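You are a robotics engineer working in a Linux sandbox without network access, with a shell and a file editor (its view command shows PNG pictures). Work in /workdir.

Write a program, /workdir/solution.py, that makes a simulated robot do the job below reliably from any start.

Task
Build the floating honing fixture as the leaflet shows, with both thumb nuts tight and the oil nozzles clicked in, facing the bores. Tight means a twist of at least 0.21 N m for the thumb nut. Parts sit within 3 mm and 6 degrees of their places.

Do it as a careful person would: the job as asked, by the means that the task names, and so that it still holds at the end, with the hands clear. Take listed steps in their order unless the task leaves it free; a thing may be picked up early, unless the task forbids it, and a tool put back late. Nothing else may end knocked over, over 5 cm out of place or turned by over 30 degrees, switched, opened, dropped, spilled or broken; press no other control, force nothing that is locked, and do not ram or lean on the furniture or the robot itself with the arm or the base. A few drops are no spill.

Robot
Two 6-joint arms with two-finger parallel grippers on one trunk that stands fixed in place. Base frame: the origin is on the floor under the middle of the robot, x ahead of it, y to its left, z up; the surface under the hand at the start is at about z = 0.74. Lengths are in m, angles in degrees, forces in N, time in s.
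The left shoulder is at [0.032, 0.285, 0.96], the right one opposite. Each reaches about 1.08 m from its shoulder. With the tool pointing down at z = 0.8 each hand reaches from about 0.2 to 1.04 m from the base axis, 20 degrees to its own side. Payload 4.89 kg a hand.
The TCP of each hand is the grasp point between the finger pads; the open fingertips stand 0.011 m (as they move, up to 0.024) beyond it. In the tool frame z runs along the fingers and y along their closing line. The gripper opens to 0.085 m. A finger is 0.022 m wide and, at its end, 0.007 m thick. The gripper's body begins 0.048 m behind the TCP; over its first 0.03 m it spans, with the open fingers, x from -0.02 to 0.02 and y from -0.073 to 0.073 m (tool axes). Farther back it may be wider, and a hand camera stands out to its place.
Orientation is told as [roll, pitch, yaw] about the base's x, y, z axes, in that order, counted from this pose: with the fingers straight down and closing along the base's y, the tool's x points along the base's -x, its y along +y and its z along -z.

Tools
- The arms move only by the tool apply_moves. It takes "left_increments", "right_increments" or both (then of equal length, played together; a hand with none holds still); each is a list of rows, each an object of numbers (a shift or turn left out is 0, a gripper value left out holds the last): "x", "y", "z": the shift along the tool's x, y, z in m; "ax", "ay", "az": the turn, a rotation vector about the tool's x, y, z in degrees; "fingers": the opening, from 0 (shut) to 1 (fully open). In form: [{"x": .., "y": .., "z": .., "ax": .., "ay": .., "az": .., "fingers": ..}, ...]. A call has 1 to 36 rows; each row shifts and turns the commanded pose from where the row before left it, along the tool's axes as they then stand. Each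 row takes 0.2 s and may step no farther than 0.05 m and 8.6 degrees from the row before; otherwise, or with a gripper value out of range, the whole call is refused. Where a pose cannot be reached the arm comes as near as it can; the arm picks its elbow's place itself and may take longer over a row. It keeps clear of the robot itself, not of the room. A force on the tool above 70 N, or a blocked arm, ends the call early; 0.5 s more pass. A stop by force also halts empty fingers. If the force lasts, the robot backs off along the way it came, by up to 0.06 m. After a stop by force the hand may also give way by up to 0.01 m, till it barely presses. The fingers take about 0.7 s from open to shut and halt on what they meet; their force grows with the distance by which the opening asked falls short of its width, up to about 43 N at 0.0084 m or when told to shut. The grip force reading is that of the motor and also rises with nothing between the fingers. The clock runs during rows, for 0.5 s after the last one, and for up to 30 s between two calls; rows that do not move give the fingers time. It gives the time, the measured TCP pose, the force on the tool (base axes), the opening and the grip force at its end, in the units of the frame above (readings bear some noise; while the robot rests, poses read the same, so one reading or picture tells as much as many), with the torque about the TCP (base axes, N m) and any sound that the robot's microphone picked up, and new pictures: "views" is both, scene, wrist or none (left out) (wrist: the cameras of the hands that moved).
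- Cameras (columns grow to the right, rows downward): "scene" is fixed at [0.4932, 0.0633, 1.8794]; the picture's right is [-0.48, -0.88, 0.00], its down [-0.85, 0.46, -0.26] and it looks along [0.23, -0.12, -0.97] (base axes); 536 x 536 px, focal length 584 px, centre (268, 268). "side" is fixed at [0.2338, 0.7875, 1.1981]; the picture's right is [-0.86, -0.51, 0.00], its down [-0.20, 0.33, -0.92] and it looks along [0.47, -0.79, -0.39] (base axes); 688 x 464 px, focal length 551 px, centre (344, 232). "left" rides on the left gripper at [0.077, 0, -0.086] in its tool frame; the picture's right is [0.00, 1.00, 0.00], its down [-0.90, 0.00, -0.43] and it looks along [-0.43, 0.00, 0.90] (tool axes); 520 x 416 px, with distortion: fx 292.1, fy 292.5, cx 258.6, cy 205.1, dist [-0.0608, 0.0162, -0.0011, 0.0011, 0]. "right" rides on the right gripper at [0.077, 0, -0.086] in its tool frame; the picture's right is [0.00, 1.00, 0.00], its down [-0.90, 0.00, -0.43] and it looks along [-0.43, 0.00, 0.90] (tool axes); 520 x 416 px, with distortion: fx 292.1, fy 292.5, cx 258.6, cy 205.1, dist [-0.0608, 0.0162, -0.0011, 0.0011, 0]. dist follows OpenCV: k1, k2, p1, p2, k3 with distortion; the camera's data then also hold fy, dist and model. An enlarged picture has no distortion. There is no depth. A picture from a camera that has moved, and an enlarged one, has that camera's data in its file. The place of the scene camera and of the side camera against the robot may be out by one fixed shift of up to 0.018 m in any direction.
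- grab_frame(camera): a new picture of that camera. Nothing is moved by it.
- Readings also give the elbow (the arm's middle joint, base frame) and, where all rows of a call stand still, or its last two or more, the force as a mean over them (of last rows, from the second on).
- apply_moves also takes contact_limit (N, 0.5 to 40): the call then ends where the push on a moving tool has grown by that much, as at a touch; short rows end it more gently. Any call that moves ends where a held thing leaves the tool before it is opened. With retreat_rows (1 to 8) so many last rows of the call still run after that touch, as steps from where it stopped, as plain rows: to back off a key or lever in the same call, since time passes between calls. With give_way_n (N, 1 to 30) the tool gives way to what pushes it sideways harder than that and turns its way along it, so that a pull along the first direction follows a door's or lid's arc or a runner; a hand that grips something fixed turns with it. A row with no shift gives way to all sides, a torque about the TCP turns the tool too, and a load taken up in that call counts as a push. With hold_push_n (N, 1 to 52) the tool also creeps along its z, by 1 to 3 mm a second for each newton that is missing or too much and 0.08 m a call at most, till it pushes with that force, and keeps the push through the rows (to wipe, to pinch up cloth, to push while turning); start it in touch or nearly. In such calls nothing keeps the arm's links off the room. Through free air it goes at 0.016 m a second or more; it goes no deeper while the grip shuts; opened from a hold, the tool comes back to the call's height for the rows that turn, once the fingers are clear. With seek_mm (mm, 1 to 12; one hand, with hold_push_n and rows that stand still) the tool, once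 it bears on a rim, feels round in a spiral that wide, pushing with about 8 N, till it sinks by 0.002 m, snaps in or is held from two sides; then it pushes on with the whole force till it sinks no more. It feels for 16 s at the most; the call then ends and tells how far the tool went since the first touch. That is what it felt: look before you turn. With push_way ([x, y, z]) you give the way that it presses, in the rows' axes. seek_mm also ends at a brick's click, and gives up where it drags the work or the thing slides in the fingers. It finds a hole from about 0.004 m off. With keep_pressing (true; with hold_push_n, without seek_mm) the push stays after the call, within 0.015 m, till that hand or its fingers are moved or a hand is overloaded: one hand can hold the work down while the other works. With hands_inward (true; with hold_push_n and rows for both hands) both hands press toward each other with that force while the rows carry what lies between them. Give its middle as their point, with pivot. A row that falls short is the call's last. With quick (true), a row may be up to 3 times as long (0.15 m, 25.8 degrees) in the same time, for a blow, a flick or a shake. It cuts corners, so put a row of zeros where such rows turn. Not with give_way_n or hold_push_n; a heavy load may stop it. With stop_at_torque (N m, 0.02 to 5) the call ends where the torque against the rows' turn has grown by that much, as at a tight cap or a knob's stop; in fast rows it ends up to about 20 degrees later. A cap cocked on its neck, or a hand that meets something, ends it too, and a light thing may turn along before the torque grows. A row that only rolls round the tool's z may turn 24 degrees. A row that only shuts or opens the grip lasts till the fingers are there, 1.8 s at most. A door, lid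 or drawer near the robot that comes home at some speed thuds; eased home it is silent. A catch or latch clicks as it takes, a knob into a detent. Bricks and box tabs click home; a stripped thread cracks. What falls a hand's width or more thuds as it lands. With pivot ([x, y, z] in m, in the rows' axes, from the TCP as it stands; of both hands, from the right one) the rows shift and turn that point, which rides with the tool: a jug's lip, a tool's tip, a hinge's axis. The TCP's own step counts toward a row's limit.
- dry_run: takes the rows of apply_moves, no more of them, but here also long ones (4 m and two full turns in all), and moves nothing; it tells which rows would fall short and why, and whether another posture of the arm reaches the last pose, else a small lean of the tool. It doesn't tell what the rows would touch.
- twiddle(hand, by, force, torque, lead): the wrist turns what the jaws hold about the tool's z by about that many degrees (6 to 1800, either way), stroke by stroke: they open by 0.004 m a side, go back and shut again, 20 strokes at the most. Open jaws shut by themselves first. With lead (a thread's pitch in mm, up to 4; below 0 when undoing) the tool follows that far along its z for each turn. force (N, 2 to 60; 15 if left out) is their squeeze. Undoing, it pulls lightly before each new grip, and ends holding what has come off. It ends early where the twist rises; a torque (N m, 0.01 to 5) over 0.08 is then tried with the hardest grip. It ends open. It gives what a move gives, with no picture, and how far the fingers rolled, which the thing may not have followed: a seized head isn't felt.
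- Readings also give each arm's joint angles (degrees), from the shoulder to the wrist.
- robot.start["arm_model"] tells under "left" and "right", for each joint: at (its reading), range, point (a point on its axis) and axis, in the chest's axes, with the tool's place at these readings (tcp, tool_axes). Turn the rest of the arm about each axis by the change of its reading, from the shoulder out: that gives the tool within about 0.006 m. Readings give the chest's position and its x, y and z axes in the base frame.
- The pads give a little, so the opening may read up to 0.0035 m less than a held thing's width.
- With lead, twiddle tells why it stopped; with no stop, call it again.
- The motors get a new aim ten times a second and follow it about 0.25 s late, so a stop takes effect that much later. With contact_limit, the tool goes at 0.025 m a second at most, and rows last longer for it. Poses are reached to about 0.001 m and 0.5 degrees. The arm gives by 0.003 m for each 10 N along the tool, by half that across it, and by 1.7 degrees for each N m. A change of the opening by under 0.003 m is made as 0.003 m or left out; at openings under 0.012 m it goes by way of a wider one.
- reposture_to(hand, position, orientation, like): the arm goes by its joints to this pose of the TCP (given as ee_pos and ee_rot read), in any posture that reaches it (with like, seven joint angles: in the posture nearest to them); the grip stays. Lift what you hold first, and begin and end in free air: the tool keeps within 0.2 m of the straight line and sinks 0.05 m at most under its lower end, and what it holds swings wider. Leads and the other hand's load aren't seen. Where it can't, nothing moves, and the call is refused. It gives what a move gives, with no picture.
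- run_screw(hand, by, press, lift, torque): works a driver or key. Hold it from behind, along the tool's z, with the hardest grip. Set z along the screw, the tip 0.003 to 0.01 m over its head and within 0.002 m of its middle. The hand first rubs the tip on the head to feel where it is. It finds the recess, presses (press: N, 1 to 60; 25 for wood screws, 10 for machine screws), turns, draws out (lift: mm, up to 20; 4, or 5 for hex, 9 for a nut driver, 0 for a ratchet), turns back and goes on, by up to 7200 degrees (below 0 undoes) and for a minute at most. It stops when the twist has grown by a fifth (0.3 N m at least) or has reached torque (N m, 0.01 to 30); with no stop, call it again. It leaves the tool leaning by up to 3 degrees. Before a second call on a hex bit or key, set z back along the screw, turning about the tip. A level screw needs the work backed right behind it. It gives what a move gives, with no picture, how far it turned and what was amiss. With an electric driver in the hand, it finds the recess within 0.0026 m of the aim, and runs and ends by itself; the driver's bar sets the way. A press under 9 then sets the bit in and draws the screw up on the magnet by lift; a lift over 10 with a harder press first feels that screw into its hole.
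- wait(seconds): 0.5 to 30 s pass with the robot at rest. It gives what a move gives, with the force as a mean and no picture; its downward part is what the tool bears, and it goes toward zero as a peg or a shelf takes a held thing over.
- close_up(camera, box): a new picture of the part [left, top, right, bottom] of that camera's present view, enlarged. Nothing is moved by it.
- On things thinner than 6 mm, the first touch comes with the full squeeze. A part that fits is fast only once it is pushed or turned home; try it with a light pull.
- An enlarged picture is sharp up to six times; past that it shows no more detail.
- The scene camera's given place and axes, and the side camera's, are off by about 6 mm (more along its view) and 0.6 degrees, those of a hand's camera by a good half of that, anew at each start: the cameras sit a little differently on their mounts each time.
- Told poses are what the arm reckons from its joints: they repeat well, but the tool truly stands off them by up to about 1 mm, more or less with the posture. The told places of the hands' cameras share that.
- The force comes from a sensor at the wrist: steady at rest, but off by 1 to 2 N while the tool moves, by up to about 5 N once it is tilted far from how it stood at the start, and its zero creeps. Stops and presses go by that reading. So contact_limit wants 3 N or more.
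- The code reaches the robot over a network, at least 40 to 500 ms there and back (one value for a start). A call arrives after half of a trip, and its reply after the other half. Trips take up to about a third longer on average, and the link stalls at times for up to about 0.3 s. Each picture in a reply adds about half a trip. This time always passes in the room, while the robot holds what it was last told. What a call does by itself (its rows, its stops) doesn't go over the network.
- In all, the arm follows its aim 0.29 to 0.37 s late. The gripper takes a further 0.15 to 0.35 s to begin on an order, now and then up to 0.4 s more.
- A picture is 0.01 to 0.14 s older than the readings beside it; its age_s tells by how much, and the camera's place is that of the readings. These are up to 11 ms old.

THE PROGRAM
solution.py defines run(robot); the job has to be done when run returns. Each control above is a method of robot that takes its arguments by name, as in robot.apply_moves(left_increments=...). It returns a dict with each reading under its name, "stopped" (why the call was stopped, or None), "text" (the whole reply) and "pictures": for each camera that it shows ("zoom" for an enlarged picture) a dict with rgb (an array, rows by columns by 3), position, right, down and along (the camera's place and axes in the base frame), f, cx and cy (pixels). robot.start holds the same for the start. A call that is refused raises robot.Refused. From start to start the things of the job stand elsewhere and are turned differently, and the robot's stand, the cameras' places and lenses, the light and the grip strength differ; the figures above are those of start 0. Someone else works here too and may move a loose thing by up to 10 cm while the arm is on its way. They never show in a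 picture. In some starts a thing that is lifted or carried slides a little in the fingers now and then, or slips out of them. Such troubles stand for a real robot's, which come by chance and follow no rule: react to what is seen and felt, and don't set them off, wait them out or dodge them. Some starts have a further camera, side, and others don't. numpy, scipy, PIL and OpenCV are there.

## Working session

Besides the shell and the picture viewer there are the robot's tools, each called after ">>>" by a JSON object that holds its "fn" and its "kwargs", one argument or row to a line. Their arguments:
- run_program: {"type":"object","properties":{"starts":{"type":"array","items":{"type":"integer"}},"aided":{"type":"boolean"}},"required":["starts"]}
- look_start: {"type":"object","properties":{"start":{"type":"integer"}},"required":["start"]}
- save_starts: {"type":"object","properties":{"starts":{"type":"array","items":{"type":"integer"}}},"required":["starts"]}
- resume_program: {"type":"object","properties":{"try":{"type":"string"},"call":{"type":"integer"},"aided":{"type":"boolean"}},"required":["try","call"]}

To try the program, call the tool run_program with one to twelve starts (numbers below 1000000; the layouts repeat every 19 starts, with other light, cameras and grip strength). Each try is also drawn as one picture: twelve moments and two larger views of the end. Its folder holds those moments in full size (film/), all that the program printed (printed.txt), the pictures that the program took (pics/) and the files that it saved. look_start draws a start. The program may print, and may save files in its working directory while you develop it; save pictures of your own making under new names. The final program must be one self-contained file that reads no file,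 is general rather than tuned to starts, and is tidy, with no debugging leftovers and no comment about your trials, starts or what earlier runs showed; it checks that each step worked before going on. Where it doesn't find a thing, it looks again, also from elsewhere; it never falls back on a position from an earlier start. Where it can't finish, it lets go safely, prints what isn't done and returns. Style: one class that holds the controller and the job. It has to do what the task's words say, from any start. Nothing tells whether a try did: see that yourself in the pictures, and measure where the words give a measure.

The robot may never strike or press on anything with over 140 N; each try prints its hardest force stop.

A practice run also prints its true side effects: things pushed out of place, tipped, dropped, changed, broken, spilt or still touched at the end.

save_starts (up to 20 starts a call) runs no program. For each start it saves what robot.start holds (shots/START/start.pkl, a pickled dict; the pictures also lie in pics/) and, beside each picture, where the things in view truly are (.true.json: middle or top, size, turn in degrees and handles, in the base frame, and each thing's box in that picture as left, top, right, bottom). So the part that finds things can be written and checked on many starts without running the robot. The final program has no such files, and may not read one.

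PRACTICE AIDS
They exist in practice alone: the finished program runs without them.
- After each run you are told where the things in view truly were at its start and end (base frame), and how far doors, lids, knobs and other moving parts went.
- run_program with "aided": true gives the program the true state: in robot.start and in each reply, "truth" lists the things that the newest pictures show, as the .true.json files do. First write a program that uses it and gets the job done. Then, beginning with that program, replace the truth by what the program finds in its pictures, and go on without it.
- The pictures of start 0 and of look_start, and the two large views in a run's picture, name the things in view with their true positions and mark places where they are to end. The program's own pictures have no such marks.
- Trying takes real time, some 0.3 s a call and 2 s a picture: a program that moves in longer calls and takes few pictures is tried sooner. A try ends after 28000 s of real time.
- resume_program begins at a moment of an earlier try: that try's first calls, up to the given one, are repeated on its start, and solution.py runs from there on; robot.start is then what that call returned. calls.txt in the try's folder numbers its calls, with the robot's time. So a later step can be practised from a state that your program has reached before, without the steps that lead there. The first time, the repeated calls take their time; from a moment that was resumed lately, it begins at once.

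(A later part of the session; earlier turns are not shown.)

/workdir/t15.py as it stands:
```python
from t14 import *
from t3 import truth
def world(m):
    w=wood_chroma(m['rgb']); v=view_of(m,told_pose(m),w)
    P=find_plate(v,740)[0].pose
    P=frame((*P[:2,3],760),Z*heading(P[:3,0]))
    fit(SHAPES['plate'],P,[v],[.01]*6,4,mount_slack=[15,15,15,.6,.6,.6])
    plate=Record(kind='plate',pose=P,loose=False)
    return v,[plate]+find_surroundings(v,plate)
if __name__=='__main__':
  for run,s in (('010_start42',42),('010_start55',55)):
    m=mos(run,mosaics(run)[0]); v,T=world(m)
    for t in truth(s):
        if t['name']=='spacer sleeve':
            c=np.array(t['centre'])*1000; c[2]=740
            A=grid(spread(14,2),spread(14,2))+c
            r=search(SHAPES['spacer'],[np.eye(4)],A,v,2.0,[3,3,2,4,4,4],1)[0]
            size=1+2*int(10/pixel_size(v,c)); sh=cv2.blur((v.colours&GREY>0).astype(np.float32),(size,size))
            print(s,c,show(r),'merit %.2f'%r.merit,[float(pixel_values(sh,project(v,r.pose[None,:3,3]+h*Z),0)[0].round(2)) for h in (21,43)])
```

```bash
cd /workdir && sed -n 380,700p src/5_job.py
```

```text
                    pairs = [(pick, meeting.cost / 2) for pick, meeting in meetings if meeting]
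                else:
                    pairs = [(picks[key], puts[key].cost) for key in picks.keys() & puts.keys()]
                plans += [plan_of(pick.cost + 2 * cost, hand, part, pick, place) for pick, cost in pairs]
        return plans

    def put_options(self, hand, kind, place, ground):
        grips = [grip for grip in standing_grips(kind) if kind != "thumb nut" or grip.key[0] == 0]
        return grip_options(self.shoulders[hand], grips, self.plate.pose @ place, ground, STEPS[kind].depth + 8)

    def plan(self, kind, places):
        """The next grip on the way to bringing a part of this kind to one of the places."""
        on_plate = [part for part in self.loose() if lies_on(part, self.plate)]
        if any(part.kind != kind for part in on_plate):
            plans = [plan for part in on_plate if part.kind != kind for plan in self.plan_aside(part)]
        elif lacking(self.things, kind) and self.covers():
            plans = self.plan_aside(self.covers()[0])
        else:
            parts = on_plate or self.loose(kind)
            plans = [plan for part in parts for plan in self.plan_direct(part, places)]
            ground = self.ground(*parts)
            if not plans and not any(self.put_options(hand, kind, place, ground) for hand in HANDS for place in places):
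                spot = (self.plate.pose @ places[0])[:3, 3]
                parts = near(without(self.loose(), *parts), spot, 100)
            if min((plan.cost for plan in plans), default=np.inf) > 9:
                plans += [plan for part in parts for plan in self.plan_aside(part)]
        if not plans:
            raise RuntimeError(f"no {kind} can be gripped")
        return min(plans, key=lambda plan: plan.cost)

    def meeting(self, giver, grip, width, puts):
        """Where the giver holds out a nozzle so that the other hand can take it by one of the puts' grips."""
        taker, best = self.other(giver), None
        side = np.sign(self.shoulders[taker][1])
        for put in sorted(puts.values(), key=lambda option: option.cost):
            if best and put.cost > best.cost or not hands_clear(grip @ put.grip.pose, width, put.grip.width):
                continue
            for yaw, lean in product((0, -25, 25), (45, 30, 60)):
                pose = frame((620, 0, self.table + 130), yaw * Z) @ spin(X, -side * lean)
                pose = pose @ spin(Z, side * 90 - heading(grip[2, :3])) @ frame(-55 * Z)
                give, take = pose @ inverse(grip), pose @ put.grip.pose
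                cost = 2 * put.cost + abs(yaw) / 25 + abs(lean - 45) / 15
                cost += strain(self.shoulders[giver], give) + strain(self.shoulders[taker], take)
                if max(give[2, 2], take[2, 2]) < -0.45 and cost < (best.cost if best else np.inf):
                    best = Record(cost=cost, tool=give, grip=put.grip)
        return best

    def free_spot(self, hand):
        """A tool pose that sets the held part down on a clear spot which both arms reach."""
        hold, shoulder, ground = self.holds[hand], self.shoulders[hand], self.ground()
        kind, tool = hold.part.kind, self.tool(hand)
        pose = levelled(kind, tool @ hold.grip, self.table, hold.up)
        tips = carry(pose @ inverse(hold.grip), hand_clouds(hold.width, hold.width + 9)[0])[:, 2].min()
        pose = shifted(pose, max(0, self.table + 1 - tips) * Z - carry(pose, SHAPES[kind].middle) * (1, 1, 0))
        room = cv2.distanceTransform((ground.tight < self.table + 1).astype(np.uint8), cv2.DIST_L2, 3)
        footprint, choices = carry(pose, SHAPES[kind].cloud[::23]), []
        for turn, spot in product(range(0, 360, 30), grid(range(530, 780, 20), spread(300, 20))):
            gap = pixel_values(room, map_cells(carry(frame(spot, turn * Z), footprint)), 0).min()
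            if gap > 22:
                far = max(norm((spot - each)[:2]) for each in self.shoulders.values())
                goal = frame(spot, turn * Z) @ pose @ inverse(hold.grip)
                cost = max(0, 55 - gap) / 6 + max(0, far - 800) / 15 + norm((spot - tool[:3, 3])[:2]) / 200
                choices.append((cost + norm(turn_of(inverse(tool) @ goal)) / 120, goal))
        best = Record(cost=np.inf)
        for cost, goal in sorted(choices, key=lambda choice: choice[0]):
            if cost < best.cost:
                effort, opening = access(shoulder, goal, hold.width, ground)
                best = min(best, Record(cost=cost + effort, tool=goal, opening=opening), key=lambda each: each.cost)
        if best.cost == np.inf:
            raise RuntimeError("there is no free spot on the table")
        return best

    def put_option(self, hand, target):
        """The best tool pose that brings the held part to a target. A nut has to be on the tool's axis."""
        hold, ground, tool = self.holds[hand], self.ground(), self.tool(hand)
        kind, options = hold.part.kind, []
        for pose in twins(kind, target):
            goal = pose @ inverse(hold.grip)
            cost, opening = access(self.shoulders[hand], shifted(goal, 1.5 * Z), hold.width, ground, STEPS[kind].depth)
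            cost += norm(turn_of(inverse(tool) @ goal)) / 60
            options.append(Record(cost=cost, tool=goal, opening=opening, grip=hold))
        best = min(options, key=lambda option: option.cost)
        askew = angle_between(hold.grip[:3, 2], -Z) > 3 or norm(hold.grip[:2, 3]) > 2.5
        if best.cost == np.inf or kind == "thumb nut" and askew:
            raise RuntimeError(f"the {kind} cannot be put in as it is held")
        return best

    # ---- Handling -----------------------------------------------------------------------------

    def close_on(self, hand, part, grip):
        opening = self.opening(hand)
        self.set_opening(hand, 0)
        if abs(self.opening(hand) + 1 - grip.width) > 4.5:
            self.set_opening(hand, opening)
            self.doubts.append(Record(kind=part.kind, pose=part.pose))
            raise RuntimeError(f"the {hand} hand has missed the {part.kind}")
        self.holds[hand] = Record(part=part, grip=inverse(self.tool(hand)) @ part.pose, width=grip.width, up=grip.up)

    def grasp(self, hand, part, pick):
        self.set_opening(hand, pick.opening)
        self.reach(hand, shifted(pick.tool, 35 * Z), within=1.0, stride=15)
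        if self.move(hand, pick.tool, stride=4, contact_limit=6) and self.tool(hand)[2, 3] > pick.tool[2, 3] + 2:
            raise RuntimeError(f"the fingers met something beside the {part.kind}")
        self.close_on(hand, part, pick.grip)

    def let_go(self, hand, opening, height=HOVER):
        hold, self.holds[hand] = self.holds[hand], None
        hold.part.pose = self.tool(hand) @ hold.grip
        self.set_opening(hand, opening)
        self.rise(hand, height)
        self.set_opening(hand, FULL_OPENING)

    def set_aside(self, hand):
        part, spot = self.holds[hand].part, self.free_spot(hand)
        self.travel(hand, shifted(spot.tool, 25 * Z))
        self.move(hand, shifted(spot.tool, -6 * Z), stride=3, contact_limit=4)
        self.let_go(hand, spot.opening)
        part.pose = levelled(part.kind, part.pose, self.table)
        if part.pose[2, 2] < -0.7 and part.kind not in ONE_WAY_UP:
            part.pose = overturned(part.kind, part.pose)
        part.moves += 1

    def drag(self, hand, way, opening):
        start = self.tool(hand)
        self.move(hand, shifted(start, 2 * Z), shifted(start, way + 2 * Z), stride=5, contact_limit=15)
        self.move(hand, shifted(self.tool(hand), -2 * Z))
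        self.let_go(hand, opening)

    def fetch(self, kind, places):
        """Ends with a part of this kind in a hand, gripped so that it can go to one of the places."""
        seen = None
        for _ in range(16):
            plan = self.plan(kind, places)
            hand, part, hover = plan.hand, plan.part, shifted(plan.pick.tool, HOVER * Z)
            if seen is not part or self.miss(hand, hover) > 30:
                self.travel(hand, hover)
                self.set_opening(hand, FULL_OPENING)
                self.inspect(hand, part)
                seen = part
                continue
            self.grasp(hand, part, plan.pick)
            if plan.drag is not None:
                self.drag(hand, plan.drag, plan.pick.opening)
            else:
                self.rise(hand, 25)
                if plan.place is not None:
                    return hand, plan.place
                self.set_aside(hand)
            if part.kind == "bridge" and any(lacking(self.things, each) for each in PART_COUNTS):
                self.survey()
            seen = None
        raise RuntimeError(f"no good grip on the {kind} was found")

    def hand_over(self, giver, place):
        """Passes a nozzle, held by its stem, to the other hand, which takes it by the head."""
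        taker, hold = self.other(giver), self.holds[giver]
        self.inspect_hold(giver)
        meeting = self.meeting(giver, hold.grip, hold.width, self.put_options(taker, "nozzle", place, self.ground()))
        if not meeting:
            raise RuntimeError("the nozzle cannot be passed on as it is held")
        self.travel(giver, meeting.tool)
        self.travel(taker, self.tool(giver) @ hold.grip @ meeting.grip.pose @ frame(-55 * Z))
        self.set_opening(taker, FULL_OPENING)
        self.inspect_hold(giver, taker)
        hold.part.pose = self.tool(giver) @ hold.grip
        tool = hold.part.pose @ meeting.grip.pose
        self.set_opening(taker, 34)
        self.reach(taker, tool @ frame(-35 * Z), within=1.0, stride=10)
        self.reach(taker, tool, stride=4, contact_limit=6)
        self.close_on(taker, hold.part, meeting.grip)
        self.holds[giver], self.holds[taker].up = None, unit(Y + Z)
        self.set_opening(giver, 34)
        self.reach(giver, self.tool(giver) @ frame(-80 * Z), stride=15)
        return taker

    def lower_in(self, hand, kind, place):
        """Lines the held part up over its place and lowers it as far as it goes by itself."""
        step, put = STEPS[kind], self.put_option(hand, self.plate_poses[hand] @ place)
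        self.travel(hand, shifted(put.tool, (step.depth + 16) * Z))
        for _ in range(3):
            self.inspect_hold(hand)
            put = self.put_option(hand, self.inspect_plate(hand) @ place)
            self.reach(hand, shifted(put.tool, (step.depth + 5) * Z), within=0.6, stride=8)
            self.move(hand, shifted(put.tool, -3.5 * Z), stride=2.5, contact_limit=9)
            if self.tool(hand)[2, 3] < put.tool[2, 3] + step.rest:
                return put
            self.rise(hand, put.tool[2, 3] + step.depth + 16 - self.tool(hand)[2, 3])
        raise RuntimeError(f"the {kind} does not go in")

    def screw_down(self, hand):
        """Starts a nut on its stud and runs it down till it has twice stood the twist. A nut that
        jams on the way, or never comes tight, is taken off again."""
        self.play(hand, [{"az": 10.0}] * 9, hold_push_n=5)
        hold, self.holds[hand] = self.holds[hand], None
        rolled = stops = 0
        while stops < 2 and rolled < 2 * NUT_RUN:
            stopped = self.call("twiddle", hand=hand, by=900, torque=NUT_TORQUE, lead=NUT_PITCH)
            stops = stops + 1 if "torque" in (stopped or "") else 0
            rolled += max(self.readings["fingers rolled"], 100)
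        if stops == 2 and rolled > 0.7 * NUT_RUN:
            return self.rise(hand, HOVER)
        for _ in range(5):
            if "come off" in (self.call("twiddle", hand=hand, by=-900, lead=-NUT_PITCH) or ""):
                self.holds[hand] = hold
                break
        raise RuntimeError("the thumb nut does not run down its stud")

    def click_in(self, hand, put):
        """Presses a nozzle, ever harder, till it is heard to take."""
        for force in (14, 19, 24, 30, 37, 44, 51, 51):
            self.play(hand, [{}] * 8, hold_push_n=force)
            if "snap" in self.readings["text"] or "click" in self.readings["text"]:
                self.let_go(hand, put.opening, put.tool[2, 3] + HOVER - self.tool(hand)[2, 3])
                return
        raise RuntimeError("the nozzle does not click in")

    def turn_back(self, hand, part, put, turn):
        """Turns a nozzle in its hole."""
        self.grasp(hand, part, Record(**{**vars(put), "tool": turned_about(put.tool, turn * Z, part.pose[:3, 3])}))
        self.reach(hand, put.tool, within=0.6)
        self.let_go(hand, put.opening)

    # ---- The job ------------------------------------------------------------------------------

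    def open_places(self, kind):
        taken = [thing.place for thing in self.things if thing.kind == kind and not thing.loose]
        return without(STEPS[kind].places, *taken)

    def fit_part(self, kind):
        """Brings a part of this kind to one of its open places and makes it fast there."""
        hand, place = self.fetch(kind, self.open_places(kind))
        part = self.holds[hand].part
        if kind == "nozzle" and not upright(part.pose):
            hand = self.hand_over(hand, place)
        put = self.lower_in(hand, kind, place)
        if kind == "thumb nut":
            self.screw_down(hand)
        elif kind == "nozzle":
            self.click_in(hand, put)
        else:
            self.let_go(hand, put.opening)
        turn = self.inspect_seat(hand, part, place)
        for _ in range(3):
            if kind == "nozzle" and abs(turn) > 3:
                self.turn_back(hand, part, put, turn)
                turn = self.inspect_seat(hand, part, place)
        if abs(turn) > 5:
            raise RuntimeError(f"the {kind} is turned the wrong way")
        part.pose, part.loose, part.place = self.plate.pose @ place, False, place

    def clear_hands(self):
        """Draws the hands out of whatever they were at, sets down what they hold and parks them."""
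        for hand in sorted(HANDS, key=lambda each: bool(self.holds[each])):
            tool = self.tool(hand)
            if not self.holds[hand] and norm(tool[:3, 3] - self.tool(self.other(hand))[:3, 3]) < 150:
                self.reach(hand, tool @ frame(-60 * Z), stride=15)
            if self.holds[hand]:
                self.set_aside(hand)
            self.park(hand)
            self.set_opening(hand, FULL_OPENING)

    def persist(self, action, *arguments, survey=False):
        """Does a step and tells whether it worked. After a mishap it clears the hands, looks at the
        table anew if that is asked for, and tries again."""
        for attempt in range(TRIES):
            try:
                if attempt:
                    self.clear_hands()
                if attempt and survey:
                    self.survey()
                action(*arguments)
                return True
            except RuntimeError as mishap:
                print(f"Mishap: {mishap}.")
        return False

    def build(self):
        going = self.persist(self.get_bearings)
        for kind in STEPS:
            while going and self.open_places(kind):
                going = self.persist(self.fit_part, kind, survey=True)
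        missing = [f"{len(self.open_places(kind))} x {kind}" for kind in STEPS if self.open_places(kind)]
        print("Not fitted: " + ", ".join(missing) if missing else "The fixture is built.")
        if not self.persist(self.clear_hands):
            print("The hands are not clear.")


def run(robot):
    FixtureBuilder(robot).build()
```

```bash
cd /workdir && cat devwrap.py tail_dev.py tail_exp.py build.sh ed.py rep.py mg.py t10.py; ls runs | tail -40
```

```text
"""Development-only logging wrapper."""
import numpy as np, pickle, time, cv2, traceback
np.set_printoptions(precision=1,suppress=True,linewidth=220)
def wrap(Base,G):
    LOG=open('log.txt','w'); turn_of=G['turn_of']; inverse=G['inverse']; SH=G['SHAPES']
    def ps(p): return f"{p[:3,3]} tilt{G['angle_between'](p[:3,2],[0,0,np.sign(p[2,2]) or 1]):.1f} yaw{G['heading'](p[:3,0]):.1f}"
    def d(a,b): w=inverse(a)@b; return f"{w[:3,3]}{turn_of(w)}"
    class Dev(Base):
        n=0; depth=0; calls=0; pics=0
        def log(s,*a): print(f"[{s.calls} {s.readings['t']:.0f}s]"+' '*s.depth,*a,file=LOG,flush=True)
        def call(s,control,**k):
            s.calls+=1
            try: return Base.call(s,control,**k)
            finally:
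                r=s.readings; h=k.get('hand') or ('left' if 'left_increments' in k else 'right')
                if r['stopped'] and 'changed by as much' not in r['stopped'] or control!='apply_moves' or 'hold_push_n' in k or 'heard' in r['text']:
                    extra=[l for l in r['text'].split('\n') if not l.startswith(('left_','right_','t:','chest','left joints','right joints'))]
                    s.log('  ~',control,{a:b for a,b in k.items() if 'incr' not in a},r[h+'_ee_pos'],'F',r[h+'_force'],'T',r[h+'_torque'],'op',r[h+'_opening'],' | '.join(extra).replace('the force on the tool changed by as much as was asked; the commanded pose now lies on the row\'s line, as far along as the tool got','touch')[:400])
        def close_up(s,cam,box):
            s.calls+=1; p=Base.close_up(s,cam,box); s.last=p; return p
        def hand_view(s,hand,points=None):
            v=Base.hand_view(s,hand,points); v.rgb=s.last['rgb']; s.view=v; return v
        def snap(s,tag,items):
            v=s.view; im=v.rgb[:,:,::-1].copy()
            for kind,pose in items:
                P,T=G['visible_edges'](SH[kind],pose,v)
                if len(P):
                    for u in G['project'](v,G['carry'](pose,P)): cv2.circle(im,(int(round(u[0])),int(round(u[1]))),0,(0,255,0),-1)
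            cv2.putText(im,f"{s.calls} {tag}",(4,14),0,.5,(0,0,255),1)
            cv2.imwrite(f'd{s.calls:04d}_{tag.replace(" ","_")}.jpg',im)
            pickle.dump(dict(rgb=v.rgb,pose=v.pose,f=v.f,centre=v.centre,blockers=v.blockers,items=items,tag=tag,table=s.table,tools={h:s.tool(h) for h in G['HANDS']},woods=s.woods),open(f'd{s.calls:04d}.pkl','wb'))
            return ' '.join(f"{k[:3]}={x:.2f}" for k,x in G['judge'](SH[items[0][0]],items[0][1],[v]).items())
        def checkpoint(s,**more):
            s.log('CHECKPOINT',s.calls)
            pickle.dump(dict({k:v for k,v in vars(s).items() if k not in('robot','view','last')},**more),open(f'ck{s.calls}.pkl','wb'))
        @classmethod
        def resumed(C,robot,path):
            s=C.__new__(C); vars(s).update(pickle.load(open(path,'rb'))); s.robot=robot; s.readings.update(robot.start)
            for t in s.things:
                if hasattr(t,'place'): t.place=[p for p in G['STEPS'][t.kind].places if np.allclose(p,t.place)][0]
            return s
        def finish_log(s):
            s.log('cpu %.0f'%time.process_time())
        def calibrate(s,hand):
            Base.calibrate(s,hand); s.log('calib',hand,d(np.eye(4),s.corrections[hand]),'plate',ps(s.plate_poses[hand]))
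        def get_bearings(s):
            if getattr(s,'beared',0): return
            Base.get_bearings(s); s.beared=1; s.log('lack',{k:G['lacking'](s.things,k) for k in G['PART_COUNTS'] if G['lacking'](s.things,k)})
        def survey(s,*a,**k):
            Base.survey(s,*a,**k); s.log('survey',[(t.kind,*G['centre_of'](t).round().astype(int).tolist(),round(float(t.pose[2,2]),1)) for t in s.things if t.loose])
        def inspect(s,hand,part,*a,**k):
            old=part.pose
            try: return Base.inspect(s,hand,part,*a,**k)
            finally: s.log('inspect',hand,part.kind,ps(part.pose),'moved',part.pose[:3,3]-old[:3,3],s.snap('see '+part.kind,[(part.kind,part.pose)]))
        def inspect_seat(s,hand,part,place):
            old=G['turned_to_match']; got=[]
            def spy(*a): got.append(old(*a)); return got[-1]
            G['turned_to_match']=spy
            try: return Base.inspect_seat(s,hand,part,place)
            finally:
                G['turned_to_match']=old
                if got: s.log('SEAT',hand,part.kind,ps(inverse(s.plate_poses[hand]@place)@got[0]),s.snap('seat '+part.kind,[(part.kind,got[0])]))
        def inspect_hold(s,hand,*a):
            h=s.holds[hand]; old=h.grip
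            try: return Base.inspect_hold(s,hand,*a)
            finally: s.log('hold',h.part.kind,'shift',h.grip[:3,3]-old[:3,3],turn_of(h.grip@inverse(old)),s.snap('hold '+h.part.kind,[(h.part.kind,s.tool(hand)@h.grip)]))
        def inspect_plate(s,hand):
            p=Base.inspect_plate(s,hand); s.log('plate',d(s.plate_poses[hand],p),s.snap('plate',[('plate',p)])); return p
        def grasp(s,hand,part,pick):
            s.log('GRASP',hand,part.kind,pick.grip.key,'cost %.1f'%pick.cost,'open',pick.opening); Base.grasp(s,hand,part,pick)
        def close_on(s,hand,part,grip):
            try: return Base.close_on(s,hand,part,grip)
            finally: s.log('closed %.1f of %.1f'%(s.opening(hand),grip.width),'F',s.readings[hand+'_force'],s.readings[hand+'_gripper_force'])
        def lower_in(s,hand,kind,place):
            put=Base.lower_in(s,hand,kind,place); s.log('IN',kind,'off',s.tool(hand)[:3,3]-put.tool[:3,3],'cost %.1f'%put.cost,ps(put.tool),'F',s.readings[hand+'_force']); return put
        def set_aside(s,hand):
            part=s.holds[hand].part; Base.set_aside(s,hand); s.log('ASIDE',part.kind,ps(part.pose))
        def fit_part(s,step):
            s.checkpoint()
            try: return Base.fit_part(s,step)
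            except RuntimeError as e: s.log('!!!',e); raise
        def clear_hands(s):
            try: return Base.clear_hands(s)
            except RuntimeError as e: s.log('!!! clear',e); raise
    return Dev

import sys,time,pickle,os,traceback; sys.path.insert(0,'/workdir')
from devwrap import wrap
def run(robot):
    Dev=wrap(FixtureBuilder,globals())
    job=Dev.resumed(robot,open('/workdir/resume.txt').read().strip()) if robot.start['t']>1 else Dev(robot)
    try: job.build()
    finally: job.finish_log()

import sys,time,pickle,os,traceback; sys.path.insert(0,'/workdir')
from devwrap import wrap
def flip(p): p.pose=p.pose@frame((16 if p.kind=='float ring' and 0 else SHAPES[p.kind].height)*Z,180*X)
def step(s,part,fake):
    """one turning grip; fake: takes the part for its mirror image"""
    if fake: flip(part)
    plan=s.plan_aside(part)[0]; h=plan.hand
    if fake: flip(part)
    s.travel(h,shifted(plan.pick.tool,HOVER*Z)); s.set_opening(h,FULL_OPENING); s.inspect(h,part)
    if fake: flip(part)
    pick=min(s.pick_options(h,part,s.ground(part)).values(),key=lambda o:o.cost)
    s.travel(h,shifted(pick.tool,HOVER*Z)); s.grasp(h,part,pick); s.rise(h,25); s.set_aside(h)
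    if fake: flip(part)
    return pick.grip.key[0]=='turn'
def run(robot):
    Dev=wrap(FixtureBuilder,globals())
    s=Dev.resumed(robot,'/workdir/runs/010_start43/ck159.pkl')
    try:
        for kind in ('float ring','nest','thumb nut','spacer'):
            try:
                part=min(s.loose(kind),key=lambda p:norm(p.pose[:2,3]-(650,0)))
                n=0
                for k in range(4):
                    n+=step(s,part,True)
                    if n==(1 if kind=='spacer' else 2): break
                for h in HANDS:
                    s.travel(h,frame(centre_of(part)+75*Z)@DOWN); s.set_opening(h,FULL_OPENING); s.inspect(h,part)
            except RuntimeError as e: s.log('!!!',e); s.clear_hands()
        s.survey(); s.checkpoint()
    finally: s.finish_log()
#!/bin/bash
cd /workdir; cat src/[0-9]*.py > main.py; cp main.py solution.py
for f in "$@"; do cat $f >> solution.py; done
import re
V='/workdir/src/3_vision.py'; P='/workdir/src/4_planning.py'; S='/workdir/src/2_shapes.py'; J='/workdir/src/5_job.py'; Gm='/workdir/src/1_geometry.py'
def sub(path,a,b,n=1):
    s=open(path).read(); assert s.count(a)>=1,(path,a); assert n==0 or s.count(a)==n,(path,a,s.count(a)); open(path,'w').write(s.replace(a,b))
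def redef(path,name,text):
    """replaces a function or method"""
    s=open(path).read(); m=re.search(r'^( *)def '+name+r'\(',s,re.M); assert m,name
    ind=m.group(1); e=re.compile(r'\n\n+(?= {0,%d}\S)'%len(ind)).search(s,m.start())
    open(path,'w').write(s[:m.start()]+text.strip('\n')+(s[e.start():] if e else '\n'))
"""short report of runs: python3 rep.py 014"""
import glob,sys,re
for d in sorted(glob.glob(f'runs/{sys.argv[1]}*')):
    try: L=open(d+'/log.txt').read().split('\n')
    except Exception as e: print(d,e); continue
    s=int(d.split('start')[1]); print('==',d,'layout',s%19,L[-2] if len(L)>1 else '','asides',sum('ASIDE' in l for l in L),'|',open(d+'/printed.txt').read().strip().split('\n')[-1][:150] if glob.glob(d+'/printed.txt') else '')
    for l in L:
        if '!!!' in l or 'lack {\'' in l or ('heard' in l and 'snap' not in l): print('   ',l[:60]+' ... '+l[-60:] if len(l)>140 else l)
"""python3 mg.py columns height files... -> v/m1.png"""
import cv2,numpy as np,sys
n,h=int(sys.argv[1]),int(sys.argv[2]); I=[cv2.imread(f) for f in sys.argv[3:]]
I=[cv2.resize(i,(round(i.shape[1]*h/i.shape[0]),h),interpolation=cv2.INTER_AREA) for i in I]
R=[np.hstack(I[i:i+n]) for i in range(0,len(I),n)]; w=max(r.shape[1] for r in R)
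cv2.imwrite('/workdir/v/m1.png',np.vstack([np.pad(r,((0,0),(0,w-r.shape[1]),(0,0))) for r in R]))
from dv import *
def load(run,n):
    d=pickle.load(open(f'runs/{run}/d{n:04d}.pkl','rb'))
    hand=min(d['tools'],key=lambda h:norm(d['tools'][h][:3,3]-d['pose'][:3,3]))
    v=view_of(dict(rgb=d['rgb'],f=d['f'],cx=d['centre'][0]+.5,cy=d['centre'][1]+.5),d['pose'],d['woods'][hand],d['blockers'])
    v.rgb=d['rgb']; v.hand=hand
    return d,v
if __name__=='__main__':
    ims=[]
    for n in (291,312,62,403):
        d,v=load('009_start14',n); kind,pose=d['items'][0]; sh=SHAPES[kind]
        print(n,kind,judge(sh,pose,[v]))
        if kind=='nozzle':
            f=fit(sh,levelled(kind,pose,d['table']),[v],[3,3,.05,.05,.05,3],3.0,np.eye(4)); print(show(f))
            ims.append(draw(v.rgb,v,[(sh,f.pose)]))
        else:
            for z in (-6,-4,-2,0,2,4):
                p=frame((*pose[:2,3],(760 if kind=='spacer' else 748)+z))
                ray=pose[:3,3]-v.pose[:3,3]; p[:2,3]+=ray[:2]*(p[2,3]-pose[2,3])/ray[2]
                f=fit(sh,p,[v],[2,2,.05,.5,.5,3],2.0); print('  ',z,show(f))
                if z==0: ims.append(draw(v.rgb,v,[(sh,f.pose)]))
    cv2.imwrite('v/m1.png',np.vstack([np.hstack(ims[:2]),np.hstack(ims[2:])]))
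002_start10
003_start4
004_start10
005_start10
006_start19
006_start20
006_start21
006_start22
006_start23
006_start24
006_start25
006_start26
006_start27
006_start28
006_start29
006_start30
007_start31
007_start32
007_start33
007_start34
007_start35
007_start36
007_start37
008_start14
009_start14
010_start42
010_start43
010_start55
011_start43
012_start43
013_start43
014_start58
014_start59
014_start60
014_start63
014_start68
014_start74
```

```bash
cd /workdir && cat t14.py t17.py t19.py; cat sim.py | head -120; nproc; free -g
```

```text
from dv import *
import json,glob,sys
def pic(run,n,name='zoom'):
    p=json.load(open(f'runs/{run}/pics/{n:03d}_{name}.json')); p['rgb']=cv2.imread(f'runs/{run}/pics/{n:03d}_{name}.png')[:,:,::-1].copy(); return p
def mosaics(run):
    """first numbers of runs of nine scene tiles"""
    sc=pic(run,0,'scene'); N=[]
    for f in sorted(glob.glob(f'runs/{run}/pics/*_zoom.json')):
        j=json.load(open(f))
        if np.allclose(j['position'],sc['position'],atol=1e-3): N.append(int(f.split('/')[-1][:3]))
    return [N[i:i+9] for i in range(0,len(N),9)]
def mos(run,n): return mosaic([pic(run,i) for i in n])
if __name__=='__main__':
    ims=[]
    for run in ('010_start42','010_start55'):
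        N=mosaics(run); print(N)
        m=mos(run,N[0]); print(m['rgb'].shape); ims.append(m['rgb'][:,:,::-1])
        cv2.imwrite(f'v/mos_{run}.png',ims[-1])
# survey regression over all stored first mosaics; also the best phantoms
from t15 import *
from t7 import KIND
import main,os
def firsts():
    for s in range(19,38): yield s,lambda s=s: mosaic(pickle.load(open(glob.glob(f'runs/00[67]_start{s}/log.pkl')[0],'rb')))
    for r in sorted(glob.glob('runs/0[1-9]*_start*'))+['runs/009_start14']:
        r=r[5:]
        if os.path.exists(f'runs/{r}/ck'+'') or True:
            M=mosaics(r)
            if M and len(M[0])==9: yield int(r.split('start')[1]),lambda r=r,M=M: mos(r,M[0])
def one(s,get):
    t=time.time(); m=get(); v,T=world(m); G=truth(s)
    keep=dict(main.PART_COUNTS)
    if PH:
        for k in keep: main.PART_COUNTS[k]+=1
    L=find_loose_parts(v,T,740); main.PART_COUNTS.update(keep)
    E=[]
    for p in L:
        C=np.array([x['centre'] for x in G if KIND[x['name']]==p.kind]+[(0,0,0)])*1000
        c=centre_of(p); E.append((p,(C-c)[np.argmin(norm(C-c))]))
    med=np.median([e for k,e in E],0)
    real=[p for p,e in E if norm(e-med)<(22 if p.kind in ("nozzle","bridge") else 11)]; ph=without(L,*real)
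    print(s,'%.0fs'%(time.time()-t),len(T),'lack',{k:lacking(real,k) for k in PART_COUNTS if lacking(real,k)},'low',[(p.kind,round(float(p.merit),2)) for p in real if p.merit<.6],'PH',[(p.kind,round(float(p.merit),2),*centre_of(p).round().astype(int).tolist(),round(float(p.pose[2,2]))) for p in ph if p.merit>.35],flush=True)
if __name__=='__main__':
    PH='-p' in sys.argv; part=int(sys.argv[1]); only=[int(a) for a in sys.argv[2:] if a.isdigit()]
    for i,(s,get) in enumerate(firsts()):
        if (s in only) if only else i%2==part: one(s,get)
"""python3 t19.py run mosaic_index checkpoint kind x y : what the survey sees there"""
from t15 import *
import main
run,idx,ck,kind,x,y=sys.argv[1:7]; c=np.array([float(x),float(y),745])
m=mos(run,mosaics(run)[int(idx)]); ck=pickle.load(open(f'runs/{run}/ck{ck}.pkl','rb'))
v=view_of(m,told_pose(m)@ck['corrections']['scene'],ck['woods']['scene']); col=v.colours.copy()
old=main.find_parts
def spy(k,*a):
    F=old(k,*a)
    if k==kind:
        for f in F[:4]: print(k,a[-1],show(f),'%.2f'%f.merit)
    return F
main.find_parts=spy
L=find_loose_parts(v,[t for t in ck['things'] if not t.loose],ck['table'])
print([(p.kind,round(float(p.merit),2),*centre_of(p).round().astype(int).tolist()) for p in L if p.kind==kind or norm(centre_of(p)-c)<60])
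u=project(v,c[None])[0].astype(int); sl=(slice(max(0,u[1]-100),u[1]+100),slice(max(0,u[0]-120),u[0]+120))
k=col[sl]; K=np.dstack([(k&GREY>0)*255,(k&WOOD>0)*110+(k&BRASS>0)*145,(k&(BRASS|ORANGE)>0)*255]).astype(np.uint8)
cv2.imwrite(sys.argv[7] if len(sys.argv)>7 else 'v/m1.png',cv2.resize(np.hstack([m['rgb'][sl][:,:,::-1],K]),None,fx=2,fy=2))
"""Kinematic dry run of the plan on stored worlds."""
from dv import *
import main,sys,copy
from t3 import truth
from t7 import KIND
W=pickle.load(open('worlds.pkl','rb'))
class R:
    class Refused(Exception): pass
class Sim(FixtureBuilder):
    def __init__(s,things,start,verbose=False):
        s.robot=R; s.things=copy.deepcopy(things); s.plate=s.things[0]; s.table=s.plate.pose[2,3]-20; s.start=start
        s.shoulders={'left':np.array([60,420,960.]),'right':np.array([60,-420,960.])}
        if hasattr(Sim,'SH'): s.shoulders=Sim.SH
        s.tools={'left':frame((579,175,1104))@DOWN,'right':frame((494,-265,1097))@DOWN}; s.open=dict.fromkeys(HANDS,85.3)
        s.holds=dict.fromkeys(HANDS); s.doubts=[]; s.plate_poses={h:s.plate.pose for h in HANDS}; s.readings={'text':'snap','stopped':None}
        s.seq=[]; s.rows=0; s.next_width=0; s.low=[]; s.verbose=verbose
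    def tool(s,h): return s.tools[h].copy()
    def opening(s,h): return s.open[h]
    def call(s,control,**k):
        if control=='twiddle': return 'torque'
        h='left' if 'left_increments' in k else 'right'
        for r in k[h+'_increments']:
            s.rows+=1
            s.tools[h]=s.tools[h]@frame([1000*r.get(a,0) for a in 'xyz'],[r.get(a,0) for a in('ax','ay','az')])
            if 'fingers' in r: s.open[h]=max(r['fingers']*85.3,s.next_width)
            a=posture(s.shoulders[h],s.tools[h])
            if a.stretch>814 or abs(a.roll)>200: s.low.append((h,round(a.stretch),round(a.roll)))
    def close_on(s,hand,part,grip):
        s.next_width=grip.width; FixtureBuilder.close_on(s,hand,part,grip); s.next_width=0
    def get_bearings(s): pass
    def survey(s):
        G=truth(s.start)
        for x in G:
            k=KIND[x['name']]; c=np.array(x['centre'])*1000
            if lacking(s.things,k) and k in('float ring','guide sleeve') and not s.covers() and min([norm(centre_of(t)-c) for t in W[s.start] if t.kind==k]+[99])>20:
                s.things.append(Record(kind=k,pose=frame((*c[:2],s.table),(x['yaw']+90)*Z),loose=True,moves=0))
    def inspect(s,h,p):
        if lies_flat(p,s.table): p.pose=levelled(p.kind,p.pose,s.table)
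    def inspect_hold(s,*a): pass
    def inspect_plate(s,h): return s.plate.pose
    def inspect_seat(s,h,part,place): part.pose,part.loose,part.place=s.plate.pose@place,False,place; s.seq[-1]+='!'
    def grasp(s,h,part,pick):
        s.seq.append(f"{part.kind.split()[-1][:3]}{h[0].upper()}{pick.cost:.0f}"+('/sl%d'%pick.grip.key[-1] if pick.grip.key[-1] else '')+('/sp' if pick.grip.key[0]=='spout' else ''))
        if s.verbose: print(part.kind,h,centre_of(part).round(),pick.grip.key,round(pick.cost,1))
        FixtureBuilder.grasp(s,h,part,pick)
    def persist(s,action,*a):
        try: return action(*a)
        except RuntimeError as e: s.seq.append('FAIL '+str(e)); s.holds=dict.fromkeys(HANDS); raise
    def drag(s,h,way,o): s.seq[-1]+=f'(drag{way[:2].round()})'; FixtureBuilder.drag(s,h,way,o)
if __name__=='__main__':
    for st in [int(a) for a in sys.argv[1:] if a!='-v'] or range(19,38):
        t=time.time(); j=Sim(W[st],st,'-v' in sys.argv)
        import io,contextlib
        with contextlib.redirect_stdout(sys.stdout if j.verbose else io.StringIO()): j.build()
        print(st%19,'%.0fs'%(time.time()-t),'rows',j.rows,' '.join(j.seq),j.low[:3],flush=True)
2
               total        used        free      shared  buff/cache   available
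Mem:               3           0           3           0           0           3
Swap:              0           0           0
```

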